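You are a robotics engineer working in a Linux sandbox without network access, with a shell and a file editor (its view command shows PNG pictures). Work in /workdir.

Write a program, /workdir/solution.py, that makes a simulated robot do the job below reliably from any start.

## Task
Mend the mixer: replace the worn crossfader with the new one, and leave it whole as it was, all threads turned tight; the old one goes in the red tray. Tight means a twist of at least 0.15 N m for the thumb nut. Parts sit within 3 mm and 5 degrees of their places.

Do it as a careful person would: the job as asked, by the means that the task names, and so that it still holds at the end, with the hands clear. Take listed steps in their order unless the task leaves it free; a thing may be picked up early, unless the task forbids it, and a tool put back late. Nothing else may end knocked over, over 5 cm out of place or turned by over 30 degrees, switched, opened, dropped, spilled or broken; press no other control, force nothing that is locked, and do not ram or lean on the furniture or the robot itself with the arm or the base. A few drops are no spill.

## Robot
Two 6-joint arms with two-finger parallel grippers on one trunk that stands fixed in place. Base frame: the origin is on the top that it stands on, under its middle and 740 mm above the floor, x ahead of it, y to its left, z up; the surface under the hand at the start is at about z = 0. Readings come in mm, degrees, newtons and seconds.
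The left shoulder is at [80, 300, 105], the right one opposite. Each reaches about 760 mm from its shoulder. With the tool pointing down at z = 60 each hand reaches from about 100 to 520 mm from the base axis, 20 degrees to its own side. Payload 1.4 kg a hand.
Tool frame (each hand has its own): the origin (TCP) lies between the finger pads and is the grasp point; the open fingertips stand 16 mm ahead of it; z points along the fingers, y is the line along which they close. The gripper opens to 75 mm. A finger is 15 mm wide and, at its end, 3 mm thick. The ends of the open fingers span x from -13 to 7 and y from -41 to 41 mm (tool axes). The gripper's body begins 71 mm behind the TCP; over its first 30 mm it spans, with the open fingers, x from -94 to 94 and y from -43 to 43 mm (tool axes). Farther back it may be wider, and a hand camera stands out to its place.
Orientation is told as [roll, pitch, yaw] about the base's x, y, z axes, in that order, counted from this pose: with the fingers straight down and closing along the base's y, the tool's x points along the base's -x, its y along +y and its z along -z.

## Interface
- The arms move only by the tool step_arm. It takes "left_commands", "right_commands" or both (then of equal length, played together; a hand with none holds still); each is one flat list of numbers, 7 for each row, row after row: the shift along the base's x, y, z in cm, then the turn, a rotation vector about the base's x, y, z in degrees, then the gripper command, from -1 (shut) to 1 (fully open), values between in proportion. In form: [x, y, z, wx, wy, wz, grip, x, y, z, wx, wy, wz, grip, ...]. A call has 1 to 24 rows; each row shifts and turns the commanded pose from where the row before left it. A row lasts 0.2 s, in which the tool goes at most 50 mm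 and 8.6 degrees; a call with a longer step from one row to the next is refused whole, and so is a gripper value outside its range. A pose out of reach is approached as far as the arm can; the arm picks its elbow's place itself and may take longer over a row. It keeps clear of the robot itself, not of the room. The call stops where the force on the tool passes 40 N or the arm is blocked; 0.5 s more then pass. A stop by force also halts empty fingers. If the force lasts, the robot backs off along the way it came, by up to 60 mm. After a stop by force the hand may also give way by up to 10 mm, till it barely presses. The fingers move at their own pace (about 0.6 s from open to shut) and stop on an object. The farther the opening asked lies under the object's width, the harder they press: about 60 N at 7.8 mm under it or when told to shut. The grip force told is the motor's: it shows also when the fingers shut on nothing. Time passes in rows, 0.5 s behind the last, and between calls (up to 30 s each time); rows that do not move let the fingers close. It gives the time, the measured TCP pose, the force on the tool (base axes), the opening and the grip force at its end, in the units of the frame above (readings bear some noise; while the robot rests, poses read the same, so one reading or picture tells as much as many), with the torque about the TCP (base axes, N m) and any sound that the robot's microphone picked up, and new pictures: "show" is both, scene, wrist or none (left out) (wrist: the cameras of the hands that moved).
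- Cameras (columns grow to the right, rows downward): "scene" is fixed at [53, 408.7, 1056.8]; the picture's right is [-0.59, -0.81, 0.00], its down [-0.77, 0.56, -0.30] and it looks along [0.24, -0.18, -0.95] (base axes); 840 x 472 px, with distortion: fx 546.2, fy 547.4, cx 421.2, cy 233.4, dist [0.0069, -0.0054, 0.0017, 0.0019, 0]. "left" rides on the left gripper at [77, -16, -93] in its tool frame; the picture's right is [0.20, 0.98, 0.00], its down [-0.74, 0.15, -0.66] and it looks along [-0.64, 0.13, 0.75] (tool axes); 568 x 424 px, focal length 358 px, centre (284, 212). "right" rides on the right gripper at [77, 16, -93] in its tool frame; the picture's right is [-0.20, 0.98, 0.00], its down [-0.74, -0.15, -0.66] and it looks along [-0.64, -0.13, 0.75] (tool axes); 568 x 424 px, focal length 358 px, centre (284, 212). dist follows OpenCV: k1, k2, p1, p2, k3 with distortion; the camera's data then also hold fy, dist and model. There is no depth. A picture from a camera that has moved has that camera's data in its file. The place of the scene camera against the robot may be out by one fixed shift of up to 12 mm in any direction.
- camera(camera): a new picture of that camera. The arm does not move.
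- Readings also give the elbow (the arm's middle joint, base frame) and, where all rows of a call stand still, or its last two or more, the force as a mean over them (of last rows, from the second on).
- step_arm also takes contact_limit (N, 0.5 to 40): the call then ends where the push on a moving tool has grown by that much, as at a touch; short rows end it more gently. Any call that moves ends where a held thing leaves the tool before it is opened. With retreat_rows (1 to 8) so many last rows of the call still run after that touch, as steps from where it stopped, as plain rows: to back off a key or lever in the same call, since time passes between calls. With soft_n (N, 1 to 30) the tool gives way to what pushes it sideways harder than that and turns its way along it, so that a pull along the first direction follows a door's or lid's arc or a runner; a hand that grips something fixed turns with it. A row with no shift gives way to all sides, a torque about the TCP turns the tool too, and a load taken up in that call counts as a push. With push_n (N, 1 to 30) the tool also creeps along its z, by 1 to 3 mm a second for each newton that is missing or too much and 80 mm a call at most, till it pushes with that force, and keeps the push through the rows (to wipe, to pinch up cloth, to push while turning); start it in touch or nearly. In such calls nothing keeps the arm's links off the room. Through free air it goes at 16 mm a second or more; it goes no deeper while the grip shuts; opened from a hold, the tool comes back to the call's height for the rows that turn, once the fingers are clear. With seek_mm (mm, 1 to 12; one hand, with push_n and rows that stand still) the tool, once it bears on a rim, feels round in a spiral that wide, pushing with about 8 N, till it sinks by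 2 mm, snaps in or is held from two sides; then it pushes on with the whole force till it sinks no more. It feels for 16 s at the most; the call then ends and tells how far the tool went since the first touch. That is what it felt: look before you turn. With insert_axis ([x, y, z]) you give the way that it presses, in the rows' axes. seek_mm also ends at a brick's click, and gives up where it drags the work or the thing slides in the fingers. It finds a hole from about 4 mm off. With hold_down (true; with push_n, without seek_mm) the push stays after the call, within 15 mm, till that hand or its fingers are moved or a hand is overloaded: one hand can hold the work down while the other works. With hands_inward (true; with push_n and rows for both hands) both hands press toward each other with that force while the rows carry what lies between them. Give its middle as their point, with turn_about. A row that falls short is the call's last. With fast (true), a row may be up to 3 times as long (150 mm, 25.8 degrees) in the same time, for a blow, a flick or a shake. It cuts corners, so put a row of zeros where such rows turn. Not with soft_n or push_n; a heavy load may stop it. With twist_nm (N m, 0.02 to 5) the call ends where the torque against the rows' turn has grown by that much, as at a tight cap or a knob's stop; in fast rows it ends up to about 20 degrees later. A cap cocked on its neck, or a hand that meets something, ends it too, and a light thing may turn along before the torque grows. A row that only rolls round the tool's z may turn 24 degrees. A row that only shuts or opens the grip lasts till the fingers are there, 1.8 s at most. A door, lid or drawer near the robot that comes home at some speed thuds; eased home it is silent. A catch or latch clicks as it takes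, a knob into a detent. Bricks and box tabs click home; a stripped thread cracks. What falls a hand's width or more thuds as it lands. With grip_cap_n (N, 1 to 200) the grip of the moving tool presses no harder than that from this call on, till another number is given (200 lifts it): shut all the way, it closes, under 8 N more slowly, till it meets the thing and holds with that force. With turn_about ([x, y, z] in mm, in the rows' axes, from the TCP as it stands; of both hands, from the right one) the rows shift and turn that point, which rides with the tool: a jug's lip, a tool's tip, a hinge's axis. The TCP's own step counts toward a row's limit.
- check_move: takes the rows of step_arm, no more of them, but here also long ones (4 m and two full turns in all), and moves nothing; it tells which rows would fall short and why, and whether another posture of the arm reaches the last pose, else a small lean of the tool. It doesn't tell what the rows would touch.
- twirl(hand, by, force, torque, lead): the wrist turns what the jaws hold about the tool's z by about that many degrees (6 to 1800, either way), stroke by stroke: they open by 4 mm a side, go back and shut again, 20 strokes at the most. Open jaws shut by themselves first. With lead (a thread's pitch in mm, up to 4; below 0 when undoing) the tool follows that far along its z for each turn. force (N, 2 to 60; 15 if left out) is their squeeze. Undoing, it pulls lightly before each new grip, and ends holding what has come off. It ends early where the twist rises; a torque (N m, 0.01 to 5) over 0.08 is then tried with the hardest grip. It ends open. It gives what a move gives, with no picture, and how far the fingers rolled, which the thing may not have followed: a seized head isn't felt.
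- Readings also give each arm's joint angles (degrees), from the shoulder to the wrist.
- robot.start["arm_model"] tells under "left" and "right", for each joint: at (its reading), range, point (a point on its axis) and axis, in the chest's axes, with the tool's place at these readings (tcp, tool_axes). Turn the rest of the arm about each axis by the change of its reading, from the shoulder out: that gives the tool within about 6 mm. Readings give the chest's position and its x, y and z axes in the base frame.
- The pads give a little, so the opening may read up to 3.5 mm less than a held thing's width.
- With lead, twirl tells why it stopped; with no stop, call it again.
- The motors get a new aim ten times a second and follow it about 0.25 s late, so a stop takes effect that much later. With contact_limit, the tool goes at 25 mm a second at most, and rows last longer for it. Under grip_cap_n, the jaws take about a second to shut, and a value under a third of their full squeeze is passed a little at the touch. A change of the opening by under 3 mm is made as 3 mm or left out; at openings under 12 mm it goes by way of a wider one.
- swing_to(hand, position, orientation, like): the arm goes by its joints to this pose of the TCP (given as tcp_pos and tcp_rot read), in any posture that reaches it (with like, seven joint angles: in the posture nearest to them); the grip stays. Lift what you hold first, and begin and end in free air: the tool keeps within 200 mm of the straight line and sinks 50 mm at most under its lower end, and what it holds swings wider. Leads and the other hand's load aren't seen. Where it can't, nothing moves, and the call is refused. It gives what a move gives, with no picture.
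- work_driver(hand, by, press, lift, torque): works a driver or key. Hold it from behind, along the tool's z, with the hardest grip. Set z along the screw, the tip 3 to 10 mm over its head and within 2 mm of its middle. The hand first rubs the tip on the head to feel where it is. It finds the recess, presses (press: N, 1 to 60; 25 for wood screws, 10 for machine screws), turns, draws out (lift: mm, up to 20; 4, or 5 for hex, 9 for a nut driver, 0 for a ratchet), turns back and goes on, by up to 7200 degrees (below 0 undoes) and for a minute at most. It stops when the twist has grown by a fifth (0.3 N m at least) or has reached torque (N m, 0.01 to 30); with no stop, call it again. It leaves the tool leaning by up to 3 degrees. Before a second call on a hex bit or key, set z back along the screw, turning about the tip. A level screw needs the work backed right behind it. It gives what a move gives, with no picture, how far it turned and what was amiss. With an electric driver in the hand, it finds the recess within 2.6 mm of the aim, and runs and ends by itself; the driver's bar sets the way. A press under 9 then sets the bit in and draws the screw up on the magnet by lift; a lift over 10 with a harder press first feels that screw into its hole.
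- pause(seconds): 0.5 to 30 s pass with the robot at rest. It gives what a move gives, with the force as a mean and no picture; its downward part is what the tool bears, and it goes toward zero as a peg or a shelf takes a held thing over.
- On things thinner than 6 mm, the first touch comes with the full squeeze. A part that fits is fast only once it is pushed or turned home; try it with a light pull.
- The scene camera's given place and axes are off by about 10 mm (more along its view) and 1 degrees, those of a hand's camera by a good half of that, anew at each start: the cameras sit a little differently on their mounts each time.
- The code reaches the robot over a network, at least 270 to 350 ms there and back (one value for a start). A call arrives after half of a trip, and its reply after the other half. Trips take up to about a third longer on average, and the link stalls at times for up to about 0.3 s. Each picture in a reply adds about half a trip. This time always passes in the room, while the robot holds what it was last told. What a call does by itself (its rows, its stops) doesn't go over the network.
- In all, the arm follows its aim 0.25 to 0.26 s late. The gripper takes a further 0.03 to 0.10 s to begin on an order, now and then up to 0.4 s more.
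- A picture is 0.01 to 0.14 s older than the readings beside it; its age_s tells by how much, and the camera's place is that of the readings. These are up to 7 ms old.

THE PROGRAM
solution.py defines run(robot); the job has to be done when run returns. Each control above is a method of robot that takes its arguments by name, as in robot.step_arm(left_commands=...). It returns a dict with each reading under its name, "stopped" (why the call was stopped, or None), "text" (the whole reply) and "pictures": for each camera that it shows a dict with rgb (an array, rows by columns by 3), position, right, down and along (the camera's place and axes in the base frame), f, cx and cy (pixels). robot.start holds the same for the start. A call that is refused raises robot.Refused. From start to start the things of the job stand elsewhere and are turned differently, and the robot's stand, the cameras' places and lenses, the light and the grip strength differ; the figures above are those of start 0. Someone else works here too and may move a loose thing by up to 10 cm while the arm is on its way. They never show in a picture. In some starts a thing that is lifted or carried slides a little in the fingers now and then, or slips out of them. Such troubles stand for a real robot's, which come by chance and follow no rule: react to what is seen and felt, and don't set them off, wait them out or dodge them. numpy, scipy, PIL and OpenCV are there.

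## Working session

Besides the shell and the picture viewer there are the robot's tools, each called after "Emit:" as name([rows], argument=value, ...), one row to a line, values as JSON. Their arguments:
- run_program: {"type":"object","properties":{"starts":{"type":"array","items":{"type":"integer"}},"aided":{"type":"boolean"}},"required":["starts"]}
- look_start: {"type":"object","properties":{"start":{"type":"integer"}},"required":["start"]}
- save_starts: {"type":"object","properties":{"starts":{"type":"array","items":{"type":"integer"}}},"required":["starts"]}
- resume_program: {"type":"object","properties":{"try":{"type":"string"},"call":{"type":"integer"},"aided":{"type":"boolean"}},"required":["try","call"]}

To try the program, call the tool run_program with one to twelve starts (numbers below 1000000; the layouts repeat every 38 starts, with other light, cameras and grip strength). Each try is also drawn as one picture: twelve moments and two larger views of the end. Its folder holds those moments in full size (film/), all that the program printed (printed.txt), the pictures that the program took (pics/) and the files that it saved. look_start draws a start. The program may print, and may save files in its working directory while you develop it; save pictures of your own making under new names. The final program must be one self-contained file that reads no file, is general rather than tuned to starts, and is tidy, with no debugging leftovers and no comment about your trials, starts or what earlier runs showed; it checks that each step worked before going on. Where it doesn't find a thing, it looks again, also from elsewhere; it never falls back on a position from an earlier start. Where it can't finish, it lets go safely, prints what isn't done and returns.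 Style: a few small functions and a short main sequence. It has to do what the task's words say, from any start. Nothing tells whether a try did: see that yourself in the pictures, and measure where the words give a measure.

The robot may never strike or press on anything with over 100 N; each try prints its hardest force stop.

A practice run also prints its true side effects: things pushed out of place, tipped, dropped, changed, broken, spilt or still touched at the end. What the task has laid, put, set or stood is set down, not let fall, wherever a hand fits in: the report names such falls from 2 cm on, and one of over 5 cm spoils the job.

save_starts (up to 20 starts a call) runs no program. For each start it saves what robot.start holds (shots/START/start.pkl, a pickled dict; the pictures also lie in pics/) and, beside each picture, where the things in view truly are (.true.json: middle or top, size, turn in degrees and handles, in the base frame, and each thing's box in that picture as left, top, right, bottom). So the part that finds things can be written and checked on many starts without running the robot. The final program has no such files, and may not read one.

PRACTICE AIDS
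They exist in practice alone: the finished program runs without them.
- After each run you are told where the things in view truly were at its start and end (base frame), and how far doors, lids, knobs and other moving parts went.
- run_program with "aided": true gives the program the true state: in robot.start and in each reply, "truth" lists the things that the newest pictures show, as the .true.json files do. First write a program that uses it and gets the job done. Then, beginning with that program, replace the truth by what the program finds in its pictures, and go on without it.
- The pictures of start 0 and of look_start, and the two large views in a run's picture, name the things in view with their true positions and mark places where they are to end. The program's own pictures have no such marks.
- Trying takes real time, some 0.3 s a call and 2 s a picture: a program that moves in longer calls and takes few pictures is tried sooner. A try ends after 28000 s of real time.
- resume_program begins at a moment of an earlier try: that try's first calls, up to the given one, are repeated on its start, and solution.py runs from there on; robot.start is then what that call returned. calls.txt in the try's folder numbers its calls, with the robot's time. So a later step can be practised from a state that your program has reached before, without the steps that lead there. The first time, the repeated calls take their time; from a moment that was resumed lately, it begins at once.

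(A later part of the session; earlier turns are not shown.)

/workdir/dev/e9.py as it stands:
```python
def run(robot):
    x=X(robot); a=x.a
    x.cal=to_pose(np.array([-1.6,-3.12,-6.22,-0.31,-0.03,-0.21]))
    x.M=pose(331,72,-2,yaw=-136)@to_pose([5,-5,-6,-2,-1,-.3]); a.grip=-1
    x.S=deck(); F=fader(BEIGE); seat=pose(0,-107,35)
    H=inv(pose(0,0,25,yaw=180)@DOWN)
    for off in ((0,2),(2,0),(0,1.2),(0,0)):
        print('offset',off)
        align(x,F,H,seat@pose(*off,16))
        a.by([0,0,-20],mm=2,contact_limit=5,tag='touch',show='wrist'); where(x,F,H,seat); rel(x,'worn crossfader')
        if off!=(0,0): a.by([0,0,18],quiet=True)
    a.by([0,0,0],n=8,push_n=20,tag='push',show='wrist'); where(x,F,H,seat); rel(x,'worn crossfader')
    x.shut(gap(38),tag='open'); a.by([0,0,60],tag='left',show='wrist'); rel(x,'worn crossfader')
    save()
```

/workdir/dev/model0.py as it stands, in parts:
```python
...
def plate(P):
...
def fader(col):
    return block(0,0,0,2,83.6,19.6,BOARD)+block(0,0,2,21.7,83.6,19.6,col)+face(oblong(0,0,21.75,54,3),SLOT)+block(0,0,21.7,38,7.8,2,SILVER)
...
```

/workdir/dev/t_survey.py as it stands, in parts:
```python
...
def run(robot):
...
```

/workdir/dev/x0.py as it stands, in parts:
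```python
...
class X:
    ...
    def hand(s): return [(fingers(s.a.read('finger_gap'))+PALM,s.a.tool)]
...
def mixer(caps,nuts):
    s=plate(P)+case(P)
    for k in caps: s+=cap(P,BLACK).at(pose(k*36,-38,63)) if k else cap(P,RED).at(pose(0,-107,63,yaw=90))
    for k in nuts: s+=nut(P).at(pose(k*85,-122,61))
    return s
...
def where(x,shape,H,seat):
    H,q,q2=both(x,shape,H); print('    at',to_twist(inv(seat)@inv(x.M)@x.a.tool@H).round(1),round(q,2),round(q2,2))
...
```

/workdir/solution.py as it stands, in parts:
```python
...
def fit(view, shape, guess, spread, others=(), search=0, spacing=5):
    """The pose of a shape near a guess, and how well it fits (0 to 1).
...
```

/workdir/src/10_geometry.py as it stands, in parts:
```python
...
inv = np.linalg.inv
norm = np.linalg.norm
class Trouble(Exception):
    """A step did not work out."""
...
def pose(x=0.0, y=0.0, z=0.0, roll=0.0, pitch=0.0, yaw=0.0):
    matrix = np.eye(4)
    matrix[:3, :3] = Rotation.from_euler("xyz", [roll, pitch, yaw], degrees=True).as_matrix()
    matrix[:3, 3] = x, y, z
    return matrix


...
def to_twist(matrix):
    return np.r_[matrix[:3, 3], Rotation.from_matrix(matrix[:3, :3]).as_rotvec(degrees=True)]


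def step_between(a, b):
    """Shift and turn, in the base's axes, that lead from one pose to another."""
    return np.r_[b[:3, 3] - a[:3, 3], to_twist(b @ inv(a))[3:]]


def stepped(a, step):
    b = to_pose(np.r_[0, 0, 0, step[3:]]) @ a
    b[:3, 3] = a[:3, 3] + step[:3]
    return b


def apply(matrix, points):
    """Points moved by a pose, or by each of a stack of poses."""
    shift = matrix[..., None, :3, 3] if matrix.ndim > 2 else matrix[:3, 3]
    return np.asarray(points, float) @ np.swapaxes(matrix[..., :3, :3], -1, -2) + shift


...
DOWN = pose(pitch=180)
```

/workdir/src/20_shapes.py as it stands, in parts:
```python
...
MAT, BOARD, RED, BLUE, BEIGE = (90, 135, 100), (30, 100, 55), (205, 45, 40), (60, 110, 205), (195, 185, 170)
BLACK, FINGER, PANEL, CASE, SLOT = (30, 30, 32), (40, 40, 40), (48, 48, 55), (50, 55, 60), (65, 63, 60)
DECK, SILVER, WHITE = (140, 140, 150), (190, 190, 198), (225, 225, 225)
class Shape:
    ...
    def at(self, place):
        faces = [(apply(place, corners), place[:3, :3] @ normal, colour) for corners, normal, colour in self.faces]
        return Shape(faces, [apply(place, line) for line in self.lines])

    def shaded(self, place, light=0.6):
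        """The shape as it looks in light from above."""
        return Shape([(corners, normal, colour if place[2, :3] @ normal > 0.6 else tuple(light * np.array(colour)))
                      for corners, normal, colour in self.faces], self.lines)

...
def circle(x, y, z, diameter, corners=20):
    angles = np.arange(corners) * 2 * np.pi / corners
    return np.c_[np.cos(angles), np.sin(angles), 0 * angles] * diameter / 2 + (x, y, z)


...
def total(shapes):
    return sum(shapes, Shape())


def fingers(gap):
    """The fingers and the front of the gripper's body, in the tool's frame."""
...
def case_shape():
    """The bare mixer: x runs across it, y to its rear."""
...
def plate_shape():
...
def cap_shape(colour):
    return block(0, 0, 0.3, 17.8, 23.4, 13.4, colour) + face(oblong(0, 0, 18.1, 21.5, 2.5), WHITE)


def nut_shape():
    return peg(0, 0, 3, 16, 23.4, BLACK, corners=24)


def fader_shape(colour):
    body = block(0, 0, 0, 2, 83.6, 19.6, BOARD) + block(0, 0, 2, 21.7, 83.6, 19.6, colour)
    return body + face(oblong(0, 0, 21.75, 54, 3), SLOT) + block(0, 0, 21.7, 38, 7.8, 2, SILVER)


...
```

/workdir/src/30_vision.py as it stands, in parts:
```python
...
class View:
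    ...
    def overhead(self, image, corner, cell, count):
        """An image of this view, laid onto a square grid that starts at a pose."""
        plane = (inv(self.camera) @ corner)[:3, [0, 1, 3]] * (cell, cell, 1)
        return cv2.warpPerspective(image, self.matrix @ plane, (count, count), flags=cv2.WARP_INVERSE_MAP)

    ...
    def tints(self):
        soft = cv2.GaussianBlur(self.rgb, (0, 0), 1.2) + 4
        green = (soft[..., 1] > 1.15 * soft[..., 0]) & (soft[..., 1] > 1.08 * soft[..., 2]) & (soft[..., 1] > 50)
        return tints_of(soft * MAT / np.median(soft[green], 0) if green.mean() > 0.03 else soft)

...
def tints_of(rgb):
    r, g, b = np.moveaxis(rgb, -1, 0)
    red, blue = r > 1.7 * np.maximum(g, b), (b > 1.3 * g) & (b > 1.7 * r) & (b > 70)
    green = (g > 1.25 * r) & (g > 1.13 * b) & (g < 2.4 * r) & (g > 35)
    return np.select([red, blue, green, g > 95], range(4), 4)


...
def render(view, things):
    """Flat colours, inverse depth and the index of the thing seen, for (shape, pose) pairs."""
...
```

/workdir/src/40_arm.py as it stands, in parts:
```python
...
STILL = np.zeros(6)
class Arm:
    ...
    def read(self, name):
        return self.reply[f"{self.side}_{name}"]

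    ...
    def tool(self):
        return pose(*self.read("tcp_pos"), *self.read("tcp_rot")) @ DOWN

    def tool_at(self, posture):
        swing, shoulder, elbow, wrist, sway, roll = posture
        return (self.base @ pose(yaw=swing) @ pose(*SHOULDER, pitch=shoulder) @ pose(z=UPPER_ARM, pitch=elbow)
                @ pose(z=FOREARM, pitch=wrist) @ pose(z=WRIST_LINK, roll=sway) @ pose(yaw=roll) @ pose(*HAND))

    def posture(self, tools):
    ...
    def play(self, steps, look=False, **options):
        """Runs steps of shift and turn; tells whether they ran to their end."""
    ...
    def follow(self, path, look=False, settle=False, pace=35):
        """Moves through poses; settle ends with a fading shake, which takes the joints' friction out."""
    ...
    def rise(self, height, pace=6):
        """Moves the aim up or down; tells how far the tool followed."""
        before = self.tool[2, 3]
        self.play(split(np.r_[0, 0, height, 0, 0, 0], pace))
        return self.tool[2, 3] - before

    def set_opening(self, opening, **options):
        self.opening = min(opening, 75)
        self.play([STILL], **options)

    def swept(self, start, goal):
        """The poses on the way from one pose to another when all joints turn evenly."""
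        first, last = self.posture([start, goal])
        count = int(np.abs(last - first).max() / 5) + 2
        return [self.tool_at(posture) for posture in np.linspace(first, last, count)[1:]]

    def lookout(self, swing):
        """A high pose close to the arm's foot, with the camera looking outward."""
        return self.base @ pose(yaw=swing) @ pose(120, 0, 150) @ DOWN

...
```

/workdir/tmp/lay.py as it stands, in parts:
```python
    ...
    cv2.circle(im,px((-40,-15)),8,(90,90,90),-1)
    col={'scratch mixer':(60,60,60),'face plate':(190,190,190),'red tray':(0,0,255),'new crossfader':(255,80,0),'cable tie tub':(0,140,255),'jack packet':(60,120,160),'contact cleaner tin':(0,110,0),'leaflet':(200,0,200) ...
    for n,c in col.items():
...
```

View /workdir/tmp/o.png

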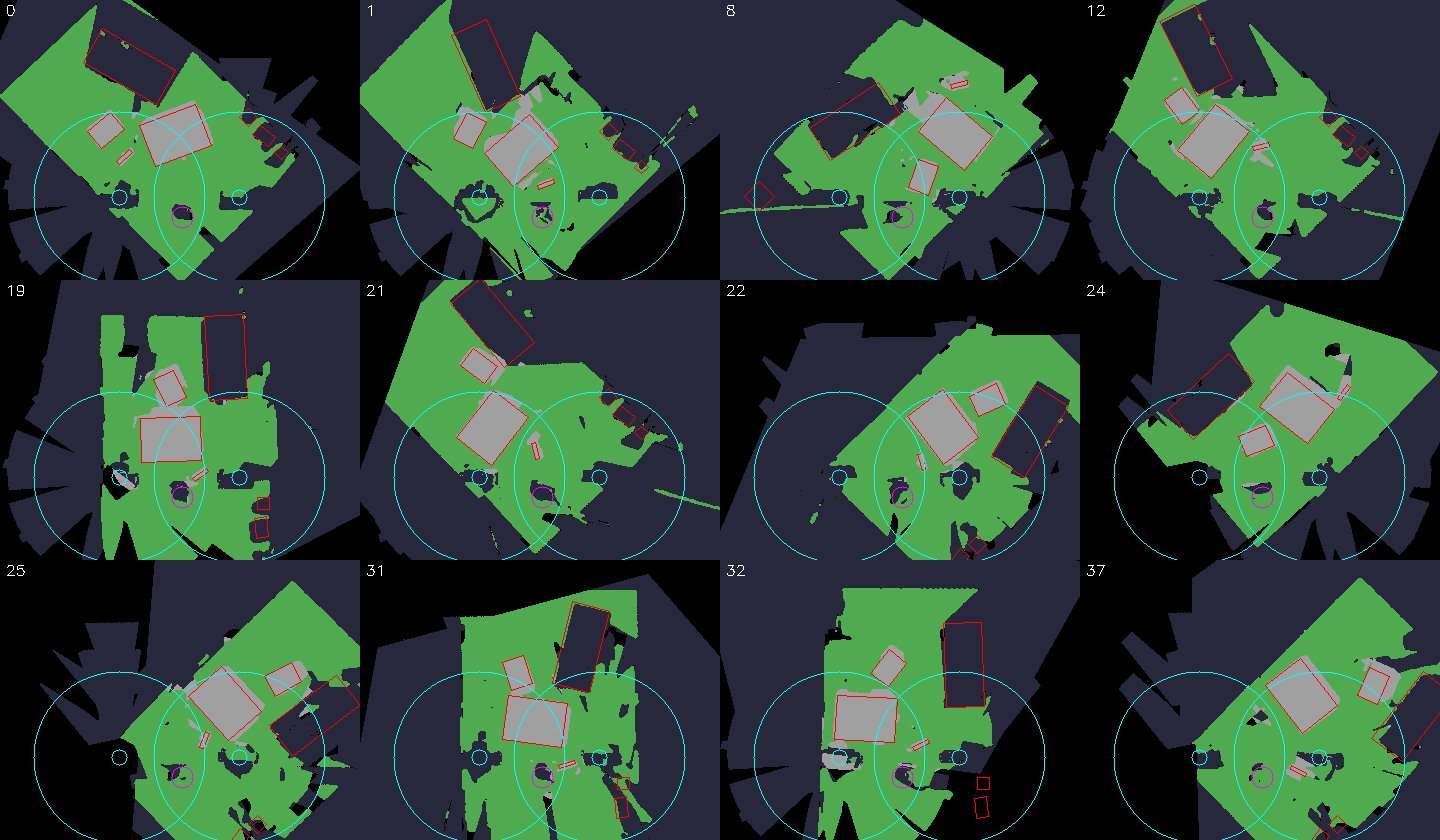

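```bash
cd /workdir; grep -E "^[0-9]+ (turn|more|twist|undo|shut)" runs/016_start2/printed.txt | cut -c1-230 | sed 's/\[[-0-9., ]*\] \[/[/' | head -24; echo; grep -E "^[0-9]+ (turn|more|twist|undo|shut|press|down|ease)" runs/017_start2/printed.txt | cut -c1-200 | head -34
```

```text
7 turn [-1.2, 0.8, -130.5] F [2.9, 0.8, 2.4] T [-0.07, 0.03, 0.02] gap 23.4 16.1 stops so far: 1, the hardest at 40 N
9 turn [-1.1, 1.0, -130.9] F [2.8, 0.7, 1.3] T [0.1, 0.21, -0.05] gap 23.1 16.3 stops so far: 1, the hardest at 40 N
11 turn [-1.0, 1.0, -130.7] F [-0.6, 1.5, 0.2] T [0.1, 0.04, 0.03] gap 23.1 15.9 stops so far: 1, the hardest at 40 N
13 turn [-1.1, 0.9, -130.4] F [0.5, -0.7, 1.5] T [-0.15, -0.01, 0.04] gap 23.1 16.3 stops so far: 1, the hardest at 40 N
15 turn [-1.1, 0.9, -130.9] F [2.7, -0.3, 2.3] T [0.05, 0.11, -0.04] gap 22.8 15.8 stops so far: 1, the hardest at 40 N
17 turn [-1.0, 0.8, -130.5] F [2.5, 0.1, 1.5] T [-0.04, -0.06, 0.09] gap 23.1 16.6 stops so far: 1, the hardest at 40 N
19 turn [-1.1, 0.8, -130.3] F [1.8, -0.2, 2.8] T [-0.04, 0.13, 0.06] gap 23.1 16.3 stops so far: 1, the hardest at 40 N
21 turn [-1.1, 0.8, -130.3] F [1.2, 0.8, 3.6] T [0.05, 0.11, 0.07] gap 22.8 16.6 stops so far: 1, the hardest at 40 N
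23 turn [-1.3, 0.7, -130.3] F [2.8, -1.1, 1.8] T [0.05, 0.04, 0.05] gap 23.1 16.9 stops so far: 1, the hardest at 40 N
25 turn [-1.2, 0.8, -130.8] F [-1.4, 1.8, -0.6] T [-0.09, -0.05, 0.1] gap 23.1 16.5 stops so far: 1, the hardest at 40 N
27 turn [-1.0, 0.7, -130.4] F [1.7, -0.3, 1.5] T [-0.02, 0.01, 0.07] gap 22.8 16.5 stops so far: 1, the hardest at 40 N
29 turn [-0.8, 0.0, -123.4] F [0.2, 1.6, -0.7] T [0.05, 0.16, -0.05] gap 22.8 16.4 stops so far: 1, the hardest at 40 N stopped in row 22 (left hand): the torque grew by the amount asked; the commanded pose is
31 more [-0.8, -0.1, -125.6] F [2.0, -0.5, 0.1] T [-0.05, 0.09, 0.25] gap 22.8 16.2 stops so far: 1, the hardest at 40 N
32 more [-0.8, -0.2, -131.0] F [1.4, -0.6, 1.5] T [0.08, 0.13, 0.23] gap 23.1 18.2 stops so far: 1, the hardest at 40 N
33 more [-1.0, -0.5, -136.4] F [0.5, -1.2, 1.1] T [0.04, 0.1, 0.19] gap 23.1 18.6 stops so far: 1, the hardest at 40 N
34 more [-1.1, -0.6, -141.6] F [0.4, -1.9, 1.7] T [0.01, 0.04, 0.11] gap 23.1 18.1 stops so far: 1, the hardest at 40 N
35 more [-1.0, -0.5, -145.3] F [0.9, 0.4, 1.4] T [-0.12, 0.08, 0.0] gap 22.8 16.7 stops so far: 1, the hardest at 40 N
36 more [-1.6, 0.7, -146.6] F [1.4, 1.0, -0.4] T [-0.02, 0.15, 0.0] gap 22.8 16.2 stops so far: 1, the hardest at 40 N

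4 shut [305.7, 218.2, 81.1] [-1.6, 1.9, -46.1] F [0.0, 0.0, 0.1] T [-0.01, 0.0, 0.02] gap 22.8 53.6 stops so far: 1, the hardest at 40 N
5 twist [305.8, 217.8, 81.0] [-1.9, 1.8, -50.4] F [-0.1, -0.1, 0.5] T [-0.08, 0.06, -0.05] gap 22.8 53.7 stops so far: 1, the hardest at 40 N stopped in row 5 (left hand): the torque grew by the amoun
6 more [305.7, 217.6, 81.1] [-1.9, 1.9, -51.4] F [0.3, -0.6, -0.1] T [0.0, -0.16, 0.32] gap 22.8 54.1 stops so far: 1, the hardest at 40 N
7 more [305.8, 217.6, 81.0] [-1.9, 1.8, -54.9] F [-0.3, 0.3, 0.7] T [0.09, -0.28, 0.35] gap 22.8 54.3 stops so far: 1, the hardest at 40 N
8 more [305.9, 217.6, 80.9] [-2.1, 1.7, -58.4] F [0.8, -0.3, -0.7] T [0.12, -0.27, 0.36] gap 22.8 53.8 stops so far: 1, the hardest at 40 N
9 more [305.8, 218.0, 80.8] [-2.1, 1.6, -62.7] F [-0.5, -0.5, 1.2] T [-0.05, -0.11, 0.38] gap 22.8 54.2 stops so far: 1, the hardest at 40 N
10 more [306.1, 217.6, 80.6] [-2.1, 1.4, -67.5] F [-1.0, 2.2, 0.6] T [-0.13, 0.04, 0.28] gap 22.4 54.5 stops so far: 1, the hardest at 40 N
11 more [306.2, 217.0, 80.6] [-2.0, 1.7, -71.4] F [1.6, -1.0, 0.9] T [-0.17, 0.08, 0.28] gap 22.4 54.2 stops so far: 1, the hardest at 40 N
14 shut [304.3, 219.0, 81.9] [-0.7, 2.4, -47.2] F [0.9, 1.0, 1.3] T [-0.05, 0.2, 0.04] gap 22.4 54.1 stops so far: 1, the hardest at 40 N
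15 undo [304.6, 219.4, 81.9] [-0.7, 2.3, -46.9] F [0.8, 0.5, 0.5] T [-0.18, 0.35, -0.09] gap 22.4 54.2 stops so far: 1, the hardest at 40 N
16 undo [304.6, 219.4, 81.8] [-0.9, 2.2, -46.4] F [-0.3, 0.1, 0.2] T [-0.03, 0.21, -0.17] gap 22.4 54.2 stops so far: 1, the hardest at 40 N
17 undo [304.2, 219.1, 81.9] [-0.8, 2.3, -45.6] F [-0.6, 3.1, -0.2] T [-0.16, 0.25, -0.37] gap 22.4 53.6 stops so far: 1, the hardest at 40 N
18 undo [304.4, 219.5, 81.8] [-0.9, 2.1, -44.3] F [0.3, 1.2, 0.1] T [-0.06, 0.28, -0.31] gap 22.4 53.8 stops so far: 1, the hardest at 40 N
19 undo [304.4, 219.4, 81.8] [-0.9, 2.0, -42.7] F [-0.6, 1.7, -0.7] T [-0.01, 0.23, -0.29] gap 22.4 54.7 stops so far: 1, the hardest at 40 N
20 undo [304.5, 219.2, 81.9] [-0.9, 2.4, -41.3] F [0.7, -0.9, 1.2] T [0.06, 0.07, -0.35] gap 22.4 53.6 stops so far: 1, the hardest at 40 N
21 undo [304.2, 219.2, 82.0] [-1.0, 2.4, -40.1] F [-1.4, 0.6, 0.2] T [0.1, 0.06, -0.38] gap 22.4 53.9 stops so far: 1, the hardest at 40 N
22 undo [304.2, 219.2, 82.0] [-0.9, 2.3, -38.0] F [0.5, 0.1, 0.5] T [0.15, 0.02, -0.35] gap 22.4 53.5 stops so far: 1, the hardest at 40 N
23 twist [304.0, 218.9, 81.9] [-0.9, 2.1, -39.2] F [0.1, 1.0, -0.1] T [-0.14, 0.09, -0.06] gap 22.4 54.1 stops so far: 1, the hardest at 40 N stopped in row 5 (left hand): the torque grew by the amoun
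30 shut [257.3, 418.1, 18.4] [-0.2, 0.8, 1.7] F [-0.5, 0.3, -0.2] T [0.0, 0.0, 0.04] gap 23.4 53.6 stops so far: 1, the hardest at 40 N
37 down [329.6, 127.3, 83.0] [-0.8, 2.6, -45.7] F [0.7, 0.0, 5.0] T [-0.05, -0.02, -0.01] gap 23.4 53.7 stops so far: 1, the hardest at 40 N
38 press [329.4, 127.0, 82.7] [-0.8, 2.5, -45.8] F [2.1, -2.0, 7.0] T [-0.05, -0.05, -0.01] gap 23.4 53.9 stops so far: 1, the hardest at 40 N
39 press [329.3, 127.2, 82.5] [-0.7, 2.0, -45.8] F [1.8, -1.3, 10.7] T [-0.07, -0.03, 0.02] gap 23.4 54.0 stops so far: 1, the hardest at 40 N
40 press [329.4, 127.5, 82.1] [-0.6, 1.6, -45.7] F [-0.1, -0.2, 12.4] T [-0.11, -0.03, 0.02] gap 23.4 54.2 stops so far: 1, the hardest at 40 N
41 press [329.1, 127.2, 81.9] [-0.6, 1.3, -45.8] F [2.6, -1.7, 17.0] T [-0.1, -0.07, 0.01] gap 23.4 53.8 stops so far: 1, the hardest at 40 N
42 press [329.0, 127.2, 81.6] [-0.5, 0.9, -45.8] F [2.0, -0.4, 17.3] T [-0.09, -0.03, 0.0] gap 23.4 54.0 stops so far: 1, the hardest at 40 N
43 press [328.7, 127.5, 80.3] [-0.3, 0.4, -45.8] F [0.5, 0.0, 20.5] T [-0.07, 0.07, 0.01] gap 23.4 54.0 heard: snap stops so far: 1, the hardest at 40 N
44 ease [328.2, 127.5, 82.1] [-0.7, 1.9, -45.9] F [-3.0, 2.1, -1.7] T [-0.39, -0.21, 0.0] gap 23.4 54.2 stops so far: 1, the hardest at 40 N
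51 shut [301.4, 421.5, 16.5] [-0.2, 0.0, -0.3] F [0.5, 1.4, 1.3] T [-0.02, 0.01, 0.01] gap 13.5 53.7 stops so far: 1, the hardest at 40 N
58 down [256.8, 149.0, 81.5] [-0.4, 2.4, -45.8] F [0.1, 0.9, 1.7] T [-0.04, -0.02, -0.02] gap 13.5 54.2 stops so far: 1, the hardest at 40 N
59 press [256.9, 148.8, 81.1] [-0.3, 2.3, -45.8] F [0.6, -0.3, 6.8] T [-0.07, 0.02, 0.01] gap 13.5 54.2 stops so far: 1, the hardest at 40 N
60 press [256.8, 148.7, 80.9] [-0.3, 2.2, -45.8] F [3.1, -1.9, 10.9] T [-0.07, 0.01, -0.01] gap 13.5 53.6 stops so far: 1, the hardest at 40 N
61 press [257.4, 149.0, 79.6] [-0.2, 1.8, -45.7] F [2.6, -2.0, 15.0] T [-0.08, 0.02, 0.0] gap 13.5 54.3 heard: snap stops so far: 1, the hardest at 40 N
62 ease [256.6, 149.4, 80.5] [-0.3, 2.0, -45.7] F [-1.5, 1.3, -1.0] T [-0.06, 0.03, -0.01] gap 13.5 53.7 stops so far: 1, the hardest at 40 N
```

```bash
cd /workdir; cat > src/50_things.py <<'E'


# ---------------------------------------------------------------- the things of the job

Grip = namedtuple("Grip", "pose width lean")
UPRIGHT = pose()
LYING = pose(0, -11, 10, roll=-90)
HALF_TURNS, ANY_TURN = (0, 180), range(0, 360, 15)


def grips(tips, yaws, width, leans=(0, 10, -10, 20, -20, 30, -30), frame=UPRIGHT):
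    """Grips with the fingertips at a point, leaning about the line along which they close."""
    return [Grip(frame @ pose(*tips, yaw=yaw) @ pose(pitch=lean) @ pose(z=16) @ DOWN, width, abs(lean))
            for yaw in yaws for lean in leans]


class Thing:
    """Something on the bench. Its frame lies in the middle of its foot.

    turns are those that leave it looking the same, rests the ways it can lie; seat is its place in
    the mixer, and entry the height over the seat at which it still hangs free.
    """
    shape = tint = seat = place = None
    grips, turns, rests, entry, sag, least_score = (), HALF_TURNS, (UPRIGHT,), 0, 0, 0.6

    def __init__(self, name, size, **traits):
        self.name, self.size = name, np.array(size, float)
        vars(self).update(traits)

    def patch(self, rest):
        """The middle and the extent of what shows in the thing's tint when it rests that way."""
        return apply(rest, (0, 0, self.size[2] / 2)), np.abs(rest[:3, :3]) @ self.size

    @property
    def points(self):
        xs, ys = (np.linspace(-length / 2, length / 2, int(length / 30) + 2) for length in self.size[:2])
        return np.array([(x, y, z) for x in xs for y in ys for z in (0, self.size[2])])

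    def distance(self, points):
        """How far these points lie outside the box around the thing."""
        beyond = np.abs(apply(inv(self.place @ pose(z=self.size[2] / 2)), points)) - self.size / 2
        return norm(np.maximum(beyond, 0), axis=-1) + np.minimum(beyond.max(-1), 0)


def cap(name, colour, seat):
    ways = grips((0, 0, 5), (0, 180), 13.5) + grips((0, 0, 5), (90, 270), 23.4)
    return Thing(name, (24, 14, 18), shape=cap_shape(colour), tint=colour, grips=ways, seat=seat, entry=13)


def nut(name, seat):
    ways = grips((0, 0, 6), ANY_TURN, 23.4)
    return Thing(name, (24, 24, 16), shape=nut_shape(), tint=BLACK, grips=ways, seat=seat, entry=19, turns=ANY_TURN)


def crossfader(name, colour, tint):
    """Its grips: upright across its width, lying across its height, and lying by its lever."""
    ways = grips((0, 0, 9), HALF_TURNS, 19.1) + grips((0, 19.5, 7.5), [90], 7.8, [37], inv(LYING))
    ways += grips((16, 0, 5), [180], 21.4, frame=inv(LYING)) + grips((-16, 0, 5), [0], 21.4, frame=inv(LYING))
    return Thing(name, (84, 20, 22), shape=fader_shape(colour), tint=tint, grips=ways, seat=pose(0, -107, 35),
                 entry=16, rests=(UPRIGHT, LYING))


class Mixer(Thing):
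    """The case with the parts that sit on it."""

    def __init__(self):
        super().__init__("mixer", (220, 300, 81), tint=SILVER, turns=[0], least_score=0.25, case=case_shape())
        ribs = grips((-94.3, 9, 6), (90, 270), 11.6) + grips((94.3, 9, 6), (90, 270), 11.6)
        self.plate = Thing("face plate", (218, 147, 20), shape=plate_shape(), tint=SILVER, grips=ribs, turns=[0],
                           seat=pose(0, -75, 58), entry=23, sag=10, least_score=0.25)
        self.caps = [cap("left cap", BLACK, pose(-36, -38, 63)), cap("right cap", BLACK, pose(36, -38, 63)),
                     cap("red cap", RED, pose(0, -107, 63, yaw=90))]
        self.nuts = [nut("left nut", pose(-85, -122, 61)), nut("right nut", pose(85, -122, 61))]
        self.fader = crossfader("worn crossfader", BEIGE, SILVER)
        self.parts = [self.fader, self.plate, *self.nuts, *self.caps]

    @property
    def shape(self):
        hidden = self.parts[:1] if self.plate in self.parts else []
        return self.case + total(part.shape.at(part.seat) for part in self.parts if part not in hidden)

    def patch(self, rest):
        return self.plate.patch(self.plate.seat @ pose(z=-7))


# ---------------------------------------------------------------- finding things

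def merit(view, shape, place, others):
    """The share of a shape's pixels that have the right tint; less where only a few of them show."""
    colours, _, owner = render(view, [(shape.shaded(place, 0), place), *view.hand, *others])
    colours, seen = colours[owner == 0], view.tints[owner == 0]
    right = np.where(colours.any(1), seen == tints_of(colours), seen != TINTS.index(MAT))
    return right.sum() / (len(right) + 100) * min(len(right) / 3000, 1) ** 0.15


def sightings(view, thing, others, middle, radius):
    """The poses at which a patch of the thing's tint and size shows best, with their scores."""
    votes = view.votes(thing.tint, others)
    for rest in thing.rests:
        centre, extent = thing.patch(rest)
        cell = max(extent[:2].min() / 20, radius / 200)
        inner = (extent[:2] / cell / 2).round().astype(int) * 2 + 1
        outer = inner + 2 * (inner.min() // 4 + 1)
        peaks = []
        for yaw in range(0, 180, 6):
            corner = pose(*middle[:2], centre[2], yaw=yaw) @ pose(-radius, -radius)
            grid = view.overhead(votes, corner, cell, int(2 * radius / cell))
            inside, around = (cv2.boxFilter(grid, -1, box.tolist(), normalize=False) for box in (inner, outer))
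            scores = inside / inner.prod() - 0.5 * (around - inside) / (outer.prod() - inner.prod())
            for _ in range(3):
                _, score, _, spot = cv2.minMaxLoc(scores)
                peaks.append((score, corner @ pose(*np.multiply(spot, cell))))
                cv2.circle(scores, spot, int(inner.max()), -1, -1)
        kept = []
        for score, place in sorted(peaks, key=lambda peak: -peak[0]):
            known = [norm((place - k)[:2, 3]) < 0.6 * extent.max() and abs(place[0, :2] @ k[0, :2]) > 0.7 for k in kept]
            if score > thing.least_score and len(kept) < 4 and not any(known):
                kept.append(place)
                flips = [0] if 180 in thing.turns and rest is UPRIGHT else HALF_TURNS
                yield from ((score, place @ pose(yaw=flip) @ pose(*-centre) @ rest) for flip in flips)


def doubt(place, across, up, tilt, turn):
    """A spread along and about a thing's own axes, whichever of them points up."""
    upright = np.abs(place[2, :3])
    return np.r_[across + (up - across) * upright, tilt + (turn - tilt) * upright]


def find(views, thing, others=(), middle=(250, 0), radius=600):
    """The pose at which a thing is most surely seen in these views, or None."""
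    shape, others = thing.shape, list(others)
    found = [(score, place, view) for view in views for score, place in sightings(view, thing, others, middle, radius)]
    trials = [(0.3, None)]
    for _, place, view in sorted(found, key=lambda entry: -entry[0])[:40]:
        for search in (24, 8):
            place, quality = fit(view, shape, place, doubt(place, 20, 7, 1.5, 7), view.hand + others, search)
            if quality < 0.25:
                break
        else:
            trials.append((quality * merit(view, shape, place, others), place))
    return max(trials, key=lambda trial: trial[0])[1]
E
cat > src/55_bench.py <<'E'


# ---------------------------------------------------------------- room on the bench

Site = namedtuple("Site", "places bonus host")
MAST = [Thing("mast", size, place=pose(-40, -15)) for size in ((100, 100, 70), (50, 50, 800))]


class Bench:
    """Where the mat is free, and how far points are from what is known or may be in the way."""
    CORNER, CELL, COUNT = np.array([-600, -900]), 5, 360

    def __init__(self, views, things, fixtures):
        self.things, self.fixtures = list(things), list(fixtures)
        known = [(thing.shape, thing.place) for thing in things]
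        across, along = np.meshgrid(*[np.arange(self.COUNT) * self.CELL] * 2)
        self.cells = np.dstack([across + self.CORNER[0], along + self.CORNER[1], 0 * across])
        tally = np.zeros(across.shape)
        for view in views:
            ahead = apply(inv(view.camera), self.cells)[..., 2] > 0
            weight = 1 / (1 + (norm(self.cells[..., :2] - view.camera[:2, 3], axis=-1) / 250) ** 4) if view.hand else 0.2
            tally += ahead * weight * view.overhead(view.votes(MAT, known), pose(*self.CORNER), self.CELL, self.COUNT)
        mat = cv2.medianBlur((tally > 0.05).astype(np.uint8), 3) > 0
        beside = self.room(self.cells[..., None, :])
        self.mat, self.open = self.depth(mat), self.depth(mat | (beside < 50) | ((beside < 150) & (tally > -0.05)))

    def depth(self, region):
        """How far each cell lies inside a region; below 0 outside it."""
        inside, outside = (cv2.distanceTransform(part.astype(np.uint8), cv2.DIST_L2, 5) for part in (region, ~region))
        return (inside - outside) * self.CELL

    def least(self, chart, points):
        cells = np.clip((points[..., :2] - self.CORNER) / self.CELL + 0.5, 0, self.COUNT - 1).astype(int)
        return chart[cells[..., 1], cells[..., 0]].min(-1)

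    def room(self, points, skipped=()):
        return np.min([thing.distance(points).min(-1) for thing in self.things + self.fixtures if thing not in skipped], 0)

    def comfort(self, points, skipped=()):
        """Up to 25 for sets of points well clear of everything; below 0 where they may touch."""
        room = np.minimum(self.room(points, skipped) - 5, 25)
        return np.minimum(room, 5) + np.clip(room - 5, 0, 20) * 0.5 * (1 + np.clip(self.least(self.open, points) / 30, -1, 1))

    def spots(self, thing, rest, base, near):
        """The places on the mat around an arm's base at which a thing would lie well."""
        cells = self.cells[::4, ::4][self.mat[::4, ::4] > thing.size.min() / 2 + 12]
        cells = cells[norm(cells - base[:3, 3], axis=1) < 480]
        places = np.tile([pose(yaw=yaw) @ rest for yaw in range(0, 360, 15)], (len(cells), 1, 1, 1))
        places[..., :3, 3] += cells[:, None]
        places = places.reshape(-1, 4, 4)
        points = apply(places, thing.points)
        margin = np.minimum(self.least(self.mat, points), self.room(points, [thing]) - 10)
        bonus = np.minimum(margin, 35) - 0.03 * norm(places[:, :2, 3] - near[:2], axis=1)
        return Site(places[margin > 10], bonus[margin > 10], None)
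E
cat > src/60_hand.py <<'E'


# ---------------------------------------------------------------- taking and setting down

PLAY, HOVER, STROKE = 18, 60, 135


def hand_points(gap):
    """Points on the outside of the hand and wrist, in the tool's frame; the first four are its tips."""
    fingers_side = np.linspace([(x, gap / 2 + 3, 16) for x in (-6.5, 6.8)], [(x, gap / 2 + 25, -66) for x in (-78, 6.8)], 5)
    body = [(x, 43, -71) for x in (-94, -47, 47, 94)] + [(100, 35, -115), (-85, 35, -170), (0, 35, -170), (-44, 35, -250)]
    side = np.r_[fingers_side.reshape(-1, 3), body]
    return np.stack([side, side * (1, -1, 1)], 1).reshape(-1, 3)


def levelled(thing):
    """A thing's place without the errors in its tilt and height."""
    up = thing.place[:3, np.abs(thing.place[2, :3]).argmax()]
    place = stepped(thing.place, np.r_[0, 0, 0, np.degrees(np.cross(up * np.sign(up[2]), (0, 0, 1)))])
    return pose(z=-apply(place, thing.points)[:, 2].min()) @ place


class Hand:
    """Plans grips and routes for one arm, measures things with its camera and knows what it holds."""

    def __init__(self, arm, bench, mixer):
        self.arm, self.bench, self.mixer = arm, bench, mixer
        self.held = self.grip = self.in_hand = None

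    def place_of(self, thing):
        if thing is self.held:
            return self.arm.tool @ self.in_hand
        return self.mixer.place @ thing.seat if thing in self.mixer.parts else thing.place

    def seats(self, thing):
        return Site(np.array([levelled(self.mixer) @ thing.seat @ pose(yaw=turn) for turn in thing.turns]), 0, self.mixer)

    def spots(self, thing, rest=UPRIGHT):
        return self.bench.spots(thing, rest, self.arm.base, apply(self.mixer.place, (0, -75, 0)))

    def rate(self, thing, site, grip):
        """How well the hand can hold a thing with this grip at a site's places; -inf where it can't."""
        turns = np.linspace(0, -STROKE, 4) if site.host is self.mixer and thing in self.mixer.nuts else [0]
        tools = np.array([site.places @ pose(yaw=turn) @ grip.pose for turn in turns])
        slack = [self.arm.slack(pose(z=lift) @ tools).min(0) for lift in (0, 45, 75)]
        reach = np.minimum(slack[0], slack[1]) - 2
        usable = (reach > 0) & (tools[0, :, 2, 2] < -0.66)
        points = apply(tools[:, usable], hand_points(grip.width + PLAY))
        comfort = self.bench.comfort(points, [thing, site.host]).min(0)
        comfort[points[..., 4:, 2].min((0, 2)) < 6] = -1
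        scores = np.full(len(usable), -np.inf)
        scores[usable] = np.where(comfort > 0, comfort, -np.inf)
        scores += np.minimum(2 * reach, 20) + np.clip(slack[2], -5, 5) + site.bonus
        if site.host is self.mixer:
            scores -= 0.08 * norm(apply(tools, [(-130, 0, 0)])[..., 0, :2] - self.mixer.place[:2, 3], axis=-1).mean(0)
        return scores

    def choose(self, thing, site):
        """The grip and the place of a site that suit each other best, or None."""
        if thing is self.held:
            ways = [(0, self.grip)]
        else:
            seated = thing in self.mixer.parts
            source = self.seats(thing)._replace() if seated else Site(levelled(thing)[None], 0, None)
            source = source._replace(places=source.places[:1])
            ways = [(self.rate(thing, source, grip)[0] - 0.3 * grip.lean, grip) for grip in thing.grips]
        best, limit = (-np.inf, None), 50 + np.max(site.bonus, initial=-99)
        for score, grip in sorted(ways, key=lambda way: -way[0]):
            if score + limit > best[0] + 3 and len(site.places):
                scores = score + self.rate(thing, site, grip)
                best = max(best, (scores.max(), (grip, site.places[scores.argmax()])), key=lambda option: option[0])
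        return best[1]

    def above(self, tool, height):
        """The pose that far over another, or as far over it as the arm reaches."""
        options = [pose(z=lift) @ tool for lift in np.arange(height, 0, -5)]
        return next((option for option in options if self.arm.slack(option) > 2), tool)

    def climb(self, tool, points, height):
        """Two poses that lift the points over a height: straight up, then by the shoulder."""
        top = high = self.above(tool, height - apply(tool, points)[:, 2].min())
        for lift in range(2, 30, 2):
            if apply(high, points)[:, 2].min() < height - 2:
                high = self.arm.tool_at(self.arm.posture(top) - (0, lift, 0, 0, 0, 0))
        return [top, high]

    def travel(self, goal):
        """Goes to a pose over everything on the bench, and ends with a picture."""
        arm, points, routes = self.arm, hand_points(self.arm.opening), []
        if self.held:
            points = np.r_[points, apply(self.in_hand, self.held.points)]
        for height in (108, 145):
            first, last = self.climb(arm.tool, points, height), self.climb(goal, points, height)[::-1]
            swings = arm.posture([arm.tool, goal])[:, 0]
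            for radius in (None, 230, 130):
                stops = first + [arm.lookout(swing, radius) for swing in swings if radius] + last
                path = [stops[0]] + [step for a, b in zip(stops, stops[1:]) for step in arm.swept(a, b)]
                comfort = self.bench.comfort(apply(np.array(path), points))
                routes.append((comfort.min() + comfort.mean() - 0.1 * len(path), path))
        arm.follow(max(routes, key=lambda route: route[0])[1] + [goal], look=True, settle=True)

    def surroundings(self, skipped):
        things = [thing for thing in [*self.bench.things, self.held] if thing not in (None, skipped)]
        return [(thing.shape, self.place_of(thing)) for thing in things]

    def track(self, thing, spread=(3, 3, 1, 1.5), search=8):
        """Measures a loose thing, or the mixer around a part's seat, close to where it was."""
        subject, centre = (thing, UPRIGHT) if thing in self.bench.things else (self.mixer, thing.seat)
        view, guess, others = self.arm.view(), subject.place @ centre, self.surroundings(subject)
        shape = subject.shape.at(inv(centre))
        place, quality = fit(view, shape, guess, doubt(guess, *spread), view.hand + others, search)
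        if quality * merit(view, shape, place, others) < 0.2:
            return False
        subject.place = place @ inv(centre)
        return True

    def locate(self, thing):
        """Finds a loose thing again, from here or else from elsewhere."""
        old = thing.place
        for view in self.views_of(old[:3, 3]):
            place = find([view], thing, self.surroundings(thing), old[:2, 3], 180)
            if place is not None:
                thing.place = min((place @ pose(yaw=turn) for turn in thing.turns), key=lambda new: norm(new[:3, :3] - old[:3, :3]))
                return
        raise Trouble(f"the {thing.name} is not to be seen")

    def views_of(self, point):
        yield self.arm.view()
        self.arm.opening = self.arm.opening if self.held else 75
        swing, radius = self.arm.bearing(point)
        for nearer, aside in ((110, 0), (170, 60), (170, -60), (50, 70), (50, -70)):
            self.travel(self.arm.lookout(swing + np.degrees(aside / radius), np.clip(radius - nearer, 120, 290)))
            yield self.arm.view()

    def inspect(self):
        """Measures how the held thing sits in the fingers."""
        view, nominal = self.arm.view(), inv(self.grip.pose)
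        others = view.hand + self.surroundings(self.held)
        place, quality = fit(view, self.held.shape.at(nominal), self.arm.tool, (3, 0.5, 3, 1.5, 4, 1), others, 16)
        if quality > 0.25:
            self.in_hand = inv(self.arm.tool) @ place @ nominal

    def approach(self, thing, site):
        """Brings the open hand over a thing that is to go to a site; gives the grip for it."""
        for _ in range(4):
            choice = self.choose(thing, site)
            if choice is None:
                raise Trouble(f"there is no way to grip the {thing.name}")
            grip, old = choice[0], self.place_of(thing)
            self.arm.opening = grip.width + PLAY
            self.travel(self.above(old @ grip.pose, HOVER))
            hover = self.arm.tool
            if thing not in self.mixer.parts or not self.track(thing, (15, 10, 3, 4), 40):
                self.locate(self.mixer if thing in self.mixer.parts else thing)
            change = step_between(old, self.place_of(thing))
            if norm(change[:2]) < 20 and norm(change[3:]) < 15 and np.allclose(hover, self.arm.tool, atol=1):
                return grip
        raise Trouble(f"the {thing.name} is never where it was")

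    def close_in(self, thing, grip, heights=(25, 0, 0, 0, 0)):
        """Brings the open fingers around a thing."""
        for height in heights:
            self.arm.follow([self.above(self.place_of(thing) @ grip, height)], look=True, settle=True, pace=12)
            if not self.track(thing):
                raise Trouble(f"the {thing.name} is not where it was")
            miss = step_between(self.arm.tool, self.place_of(thing) @ grip)
            if norm(miss[:3]) < 1.3 and norm(miss[3:]) < 2:
                return
        if norm(miss[:3]) > 4:
            raise Trouble(f"the fingers do not get around the {thing.name}")

    def shut(self, thing, grip):
        self.arm.set_opening(0, grip_cap_n=200)
        self.grip = grip
        if not self.grips_it():
            raise Trouble(f"the fingers missed the {thing.name}")

    def grips_it(self):
        return self.arm.opening == 0 and abs(self.arm.read("finger_gap") - self.grip.width) < 2.5

    def hold(self, thing):
        (self.mixer.parts if thing in self.mixer.parts else self.bench.things).remove(thing)
        self.held, self.in_hand = thing, inv(self.grip.pose)

    def pick_up(self, thing, site):
        if thing is not self.held:
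            grip = self.approach(thing, site)
            self.close_in(thing, grip.pose)
            self.shut(thing, grip)
            self.hold(thing)
            self.arm.follow([self.above(self.arm.tool, 45 + thing.sag)], pace=10)

    def push(self, step, most, done):
        """Moves the aim up or down in steps till done(lag); gives how far the tool lags, or None."""
        start = self.arm.tool[2, 3]
        for aim in np.arange(step, np.sign(step) * (most + 1), step):
            self.arm.rise(step)
            lag = aim - (self.arm.tool[2, 3] - start)
            if done(abs(lag)):
                return lag
        self.arm.rise(-lag)
        return None

    def let_go(self, seated=False):
        """Opens the fingers, rises and takes a picture."""
        if self.held:
            self.held.place = self.place_of(self.held)
            (self.mixer.parts if seated else self.bench.things).append(self.held)
            self.held = None
        if self.arm.opening == 0:
            self.arm.set_opening(max(self.grip.width, self.arm.read("finger_gap")) + PLAY)
        self.arm.follow([self.above(self.arm.tool, 50)], look=True, pace=12)

    def set_down(self, site):
        thing, choice = self.held, self.choose(self.held, site)
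        if choice is None:
            raise Trouble(f"there is no room for the {thing.name}")
        self.travel(self.above(choice[1] @ inv(self.in_hand), 45))
        self.inspect()
        self.arm.follow([self.above(choice[1] @ inv(self.in_hand), 18 + thing.sag)], settle=True, pace=12)
        lag = self.push(-5, 70, lambda lag: lag > 8 + thing.sag)
        if lag is None:
            raise Trouble(f"there is nothing under the {thing.name}")
        self.arm.rise(-lag - 3 - thing.sag)
        self.let_go()
        if not self.track(thing, (4, 3, 2, 4), 20):
            self.locate(thing)
E
cat > src/70_job.py <<'E'


# ---------------------------------------------------------------- the steps of the job

def stand_up(hand, fader):
    """Stands the crossfader up by its lever, after moving it to where the hand has room for that."""
    lever = next(grip for grip in fader.grips if grip.width < 10)
    for _ in range(4):
        if hand.held is None and fader.place[2, 2] > 0.9:
            return
        site = hand.spots(fader, pose(z=1.4, roll=-8))
        if hand.choose(fader, site) is None:
            site = hand.spots(fader, LYING)
            site = site._replace(bonus=hand.rate(fader, site, lever))
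        hand.pick_up(fader, site)
        hand.set_down(site)
    raise Trouble("the new crossfader does not stand")


def pull_off(hand, part, site):
    """Pulls a cap or the crossfader out of its seat and sets it down."""
    if part in hand.mixer.parts:
        grip = hand.approach(part, site)
        hand.close_in(part, grip.pose)
        hand.shut(part, grip)
        start = hand.arm.tool[2, 3]
        if hand.push(8, 80, lambda lag: hand.arm.tool[2, 3] > start + 12) is None or not hand.grips_it():
            raise Trouble(f"the {part.name} does not come off")
        hand.hold(part)
    if part is hand.held:
        hand.set_down(site)


def stroke(start, end, centre, lead):
    """The steps that turn the tool about a nut from one pose to another, and along its thread."""
    angle = to_twist(end @ inv(start))[5]
    turned = [pose(*centre, yaw=angle * share) @ pose(*-centre) @ start for share in np.linspace(0, 1, 19)]
    rest = step_between(turned[-1], end) + (0, 0, lead, 0, 0, 0)
    return [step_between(a, b) + rest / 18 for a, b in zip(turned, turned[1:])]


def stroke_ends(hand, nut, grip):
    """Measures the hand's pose at both ends of a stroke, and leaves it at the clockwise one."""
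    hand.close_in(nut, grip.pose)
    first, centre = hand.arm.tool, hand.place_of(nut)[:3, 3]
    hand.arm.run(stroke(first, hand.place_of(nut) @ pose(yaw=-STROKE) @ grip.pose, centre, 0))
    hand.close_in(nut, pose(yaw=-STROKE) @ grip.pose, (0, 0, 0))
    return hand.arm.tool, first, centre


def unscrew(hand, nut, site):
    arm = hand.arm
    if nut in hand.mixer.parts:
        grip = hand.approach(nut, site)
        start, end, centre = stroke_ends(hand, nut, grip)
        for count in range(1, 37):
            hand.grip, arm.opening = grip, 0
            arm.run([STILL] + stroke(start, end, centre, STROKE / 360), grip_cap_n=200)
            if not hand.grips_it():
                raise Trouble(f"the fingers lost the {nut.name}")
            if count % 3 == 0 and count * STROKE > 720:
                if arm.rise(14) > 8:
                    break
                arm.rise(-14)
            arm.opening = grip.width + PLAY
            arm.run([STILL] + stroke(end, start, centre, 0))
        else:
            raise Trouble(f"the {nut.name} does not come off")
        hand.hold(nut)
    if nut is hand.held:
        hand.set_down(site)


def lift_off(hand, plate, site):
    if plate in hand.mixer.parts:
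        hand.pick_up(plate, site)
    if plate is hand.held:
        hand.set_down(site)


def align(hand, seat, heights):
    """Holds a part right over a seat; at the greater heights it hangs aside, to show what is under it."""
    part = hand.held
    for height in heights:
        aside = -hand.grip.pose[:2, 3] * np.clip(height - part.entry, 0, 20) / 55
        goal = hand.mixer.place @ seat @ pose(*aside, height) @ inv(hand.in_hand)
        hand.arm.follow([goal], look=True, settle=True, pace=12)
        hand.track(part)
        hand.inspect()
        miss = apply(inv(hand.mixer.place @ seat) @ hand.place_of(part), part.points) - part.points - (0, 0, part.entry)
        if np.abs(miss[:, :2]).max() < 0.6 and np.abs(miss[:, 2]).max() < 2:
            return


def lower_into_seat(hand, part, depth):
    """Takes a part and lets it down onto its seat, circling a little where it catches."""
    arm, site = hand.arm, hand.seats(part)
    hand.pick_up(part, site)
    choice = hand.choose(part, site)
    if choice is None:
        raise Trouble(f"the {part.name} can't reach its seat")
    seat = inv(levelled(hand.mixer)) @ choice[1]
    hand.travel(hand.above(hand.mixer.place @ seat @ inv(hand.in_hand), 50))
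    hand.inspect()
    if part is not hand.mixer.plate and not hand.track(part, (15, 10, 3, 4), 40):
        raise Trouble("the mixer is not where it was")
    align(hand, seat, [part.entry + extra for extra in (20, 10, 0, 0, 0, 0)])
    hanging = hand.place_of(part)
    arm.rise(-depth - 4 - part.sag, pace=3)
    for radius in (3, 4.5, 6, None):
        sunk = apply(hanging, part.points)[:, 2] - apply(hand.place_of(part), part.points)[:, 2]
        if sunk.mean() > depth - 5 and np.ptp(sunk) < 10:
            return seat
        if radius:
            angles = np.linspace(0, 4 * np.pi, 23)
            circling = np.c_[np.cos(angles), np.sin(angles), np.zeros((23, 3)), 0.4 * np.sin(2.5 * angles)] * radius
            arm.run(list(np.diff(np.r_[[STILL], circling, [STILL]], axis=0)))
    raise Trouble(f"the {part.name} does not go onto its seat")


def press_on(hand, part):
    lower_into_seat(hand, part, part.entry - 1)
    hand.arm.sounds.clear()
    lag = hand.push(-5, 65, lambda lag: "snap" in hand.arm.sounds)
    if lag is None:
        raise Trouble(f"the {part.name} does not click home")
    hand.arm.rise(-lag)
    hand.let_go(seated=True)


def lay_on(hand, plate):
    lower_into_seat(hand, plate, plate.entry)
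    hand.let_go(seated=True)


def tighten(hand, idle):
    """Turns the gripped nut on in small steps; tells whether the twist rose well over 0.15 N m."""
    arm, credit = hand.arm, 0
    for _ in range(12):
        arm.run([np.r_[0, 0, 0, 0, 0, -3], STILL, STILL])
        credit += max(arm.read("torque")[2] - idle - 0.15, 0)
        if credit > 0.25:
            arm.run([np.r_[0, 0, 0, 0, 0, 3]])
            return True
    return False


def screw_on(hand, nut):
    arm = hand.arm
    if nut not in hand.mixer.parts:
        seat = lower_into_seat(hand, nut, nut.entry - 6)
        grip = hand.grip._replace(pose=inv(nut.seat) @ seat @ hand.grip.pose)
        arm.rise(3)
        centre = hand.place_of(nut)[:3, 3]
        arm.run(stroke(arm.tool, pose(*centre, yaw=-STROKE) @ pose(*-centre) @ arm.tool, centre, -1), grip_cap_n=25)
        hand.let_go(seated=True)
    grip = hand.approach(nut, hand.seats(nut))
    idle = [0.05]
    for _ in range(4):
        end, start, centre = stroke_ends(hand, nut, grip._replace(pose=pose(z=2) @ grip.pose))
        for _ in range(20):
            arm.run([STILL] + stroke(end, start, centre, 0))
            hand.grip, arm.opening = grip, 0
            if not arm.play([STILL] + stroke(start, end, centre, 0), grip_cap_n=25, twist_nm=0.2):
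                break
            idle.append(arm.read("torque")[2])
            arm.opening = grip.width + PLAY
        hand.shut(nut, grip)
        if tighten(hand, np.median(idle)):
            return hand.let_go()
        arm.set_opening(grip.width + PLAY)
    raise Trouble(f"the {nut.name} does not get tight")
E
```

```text
(no output)
```

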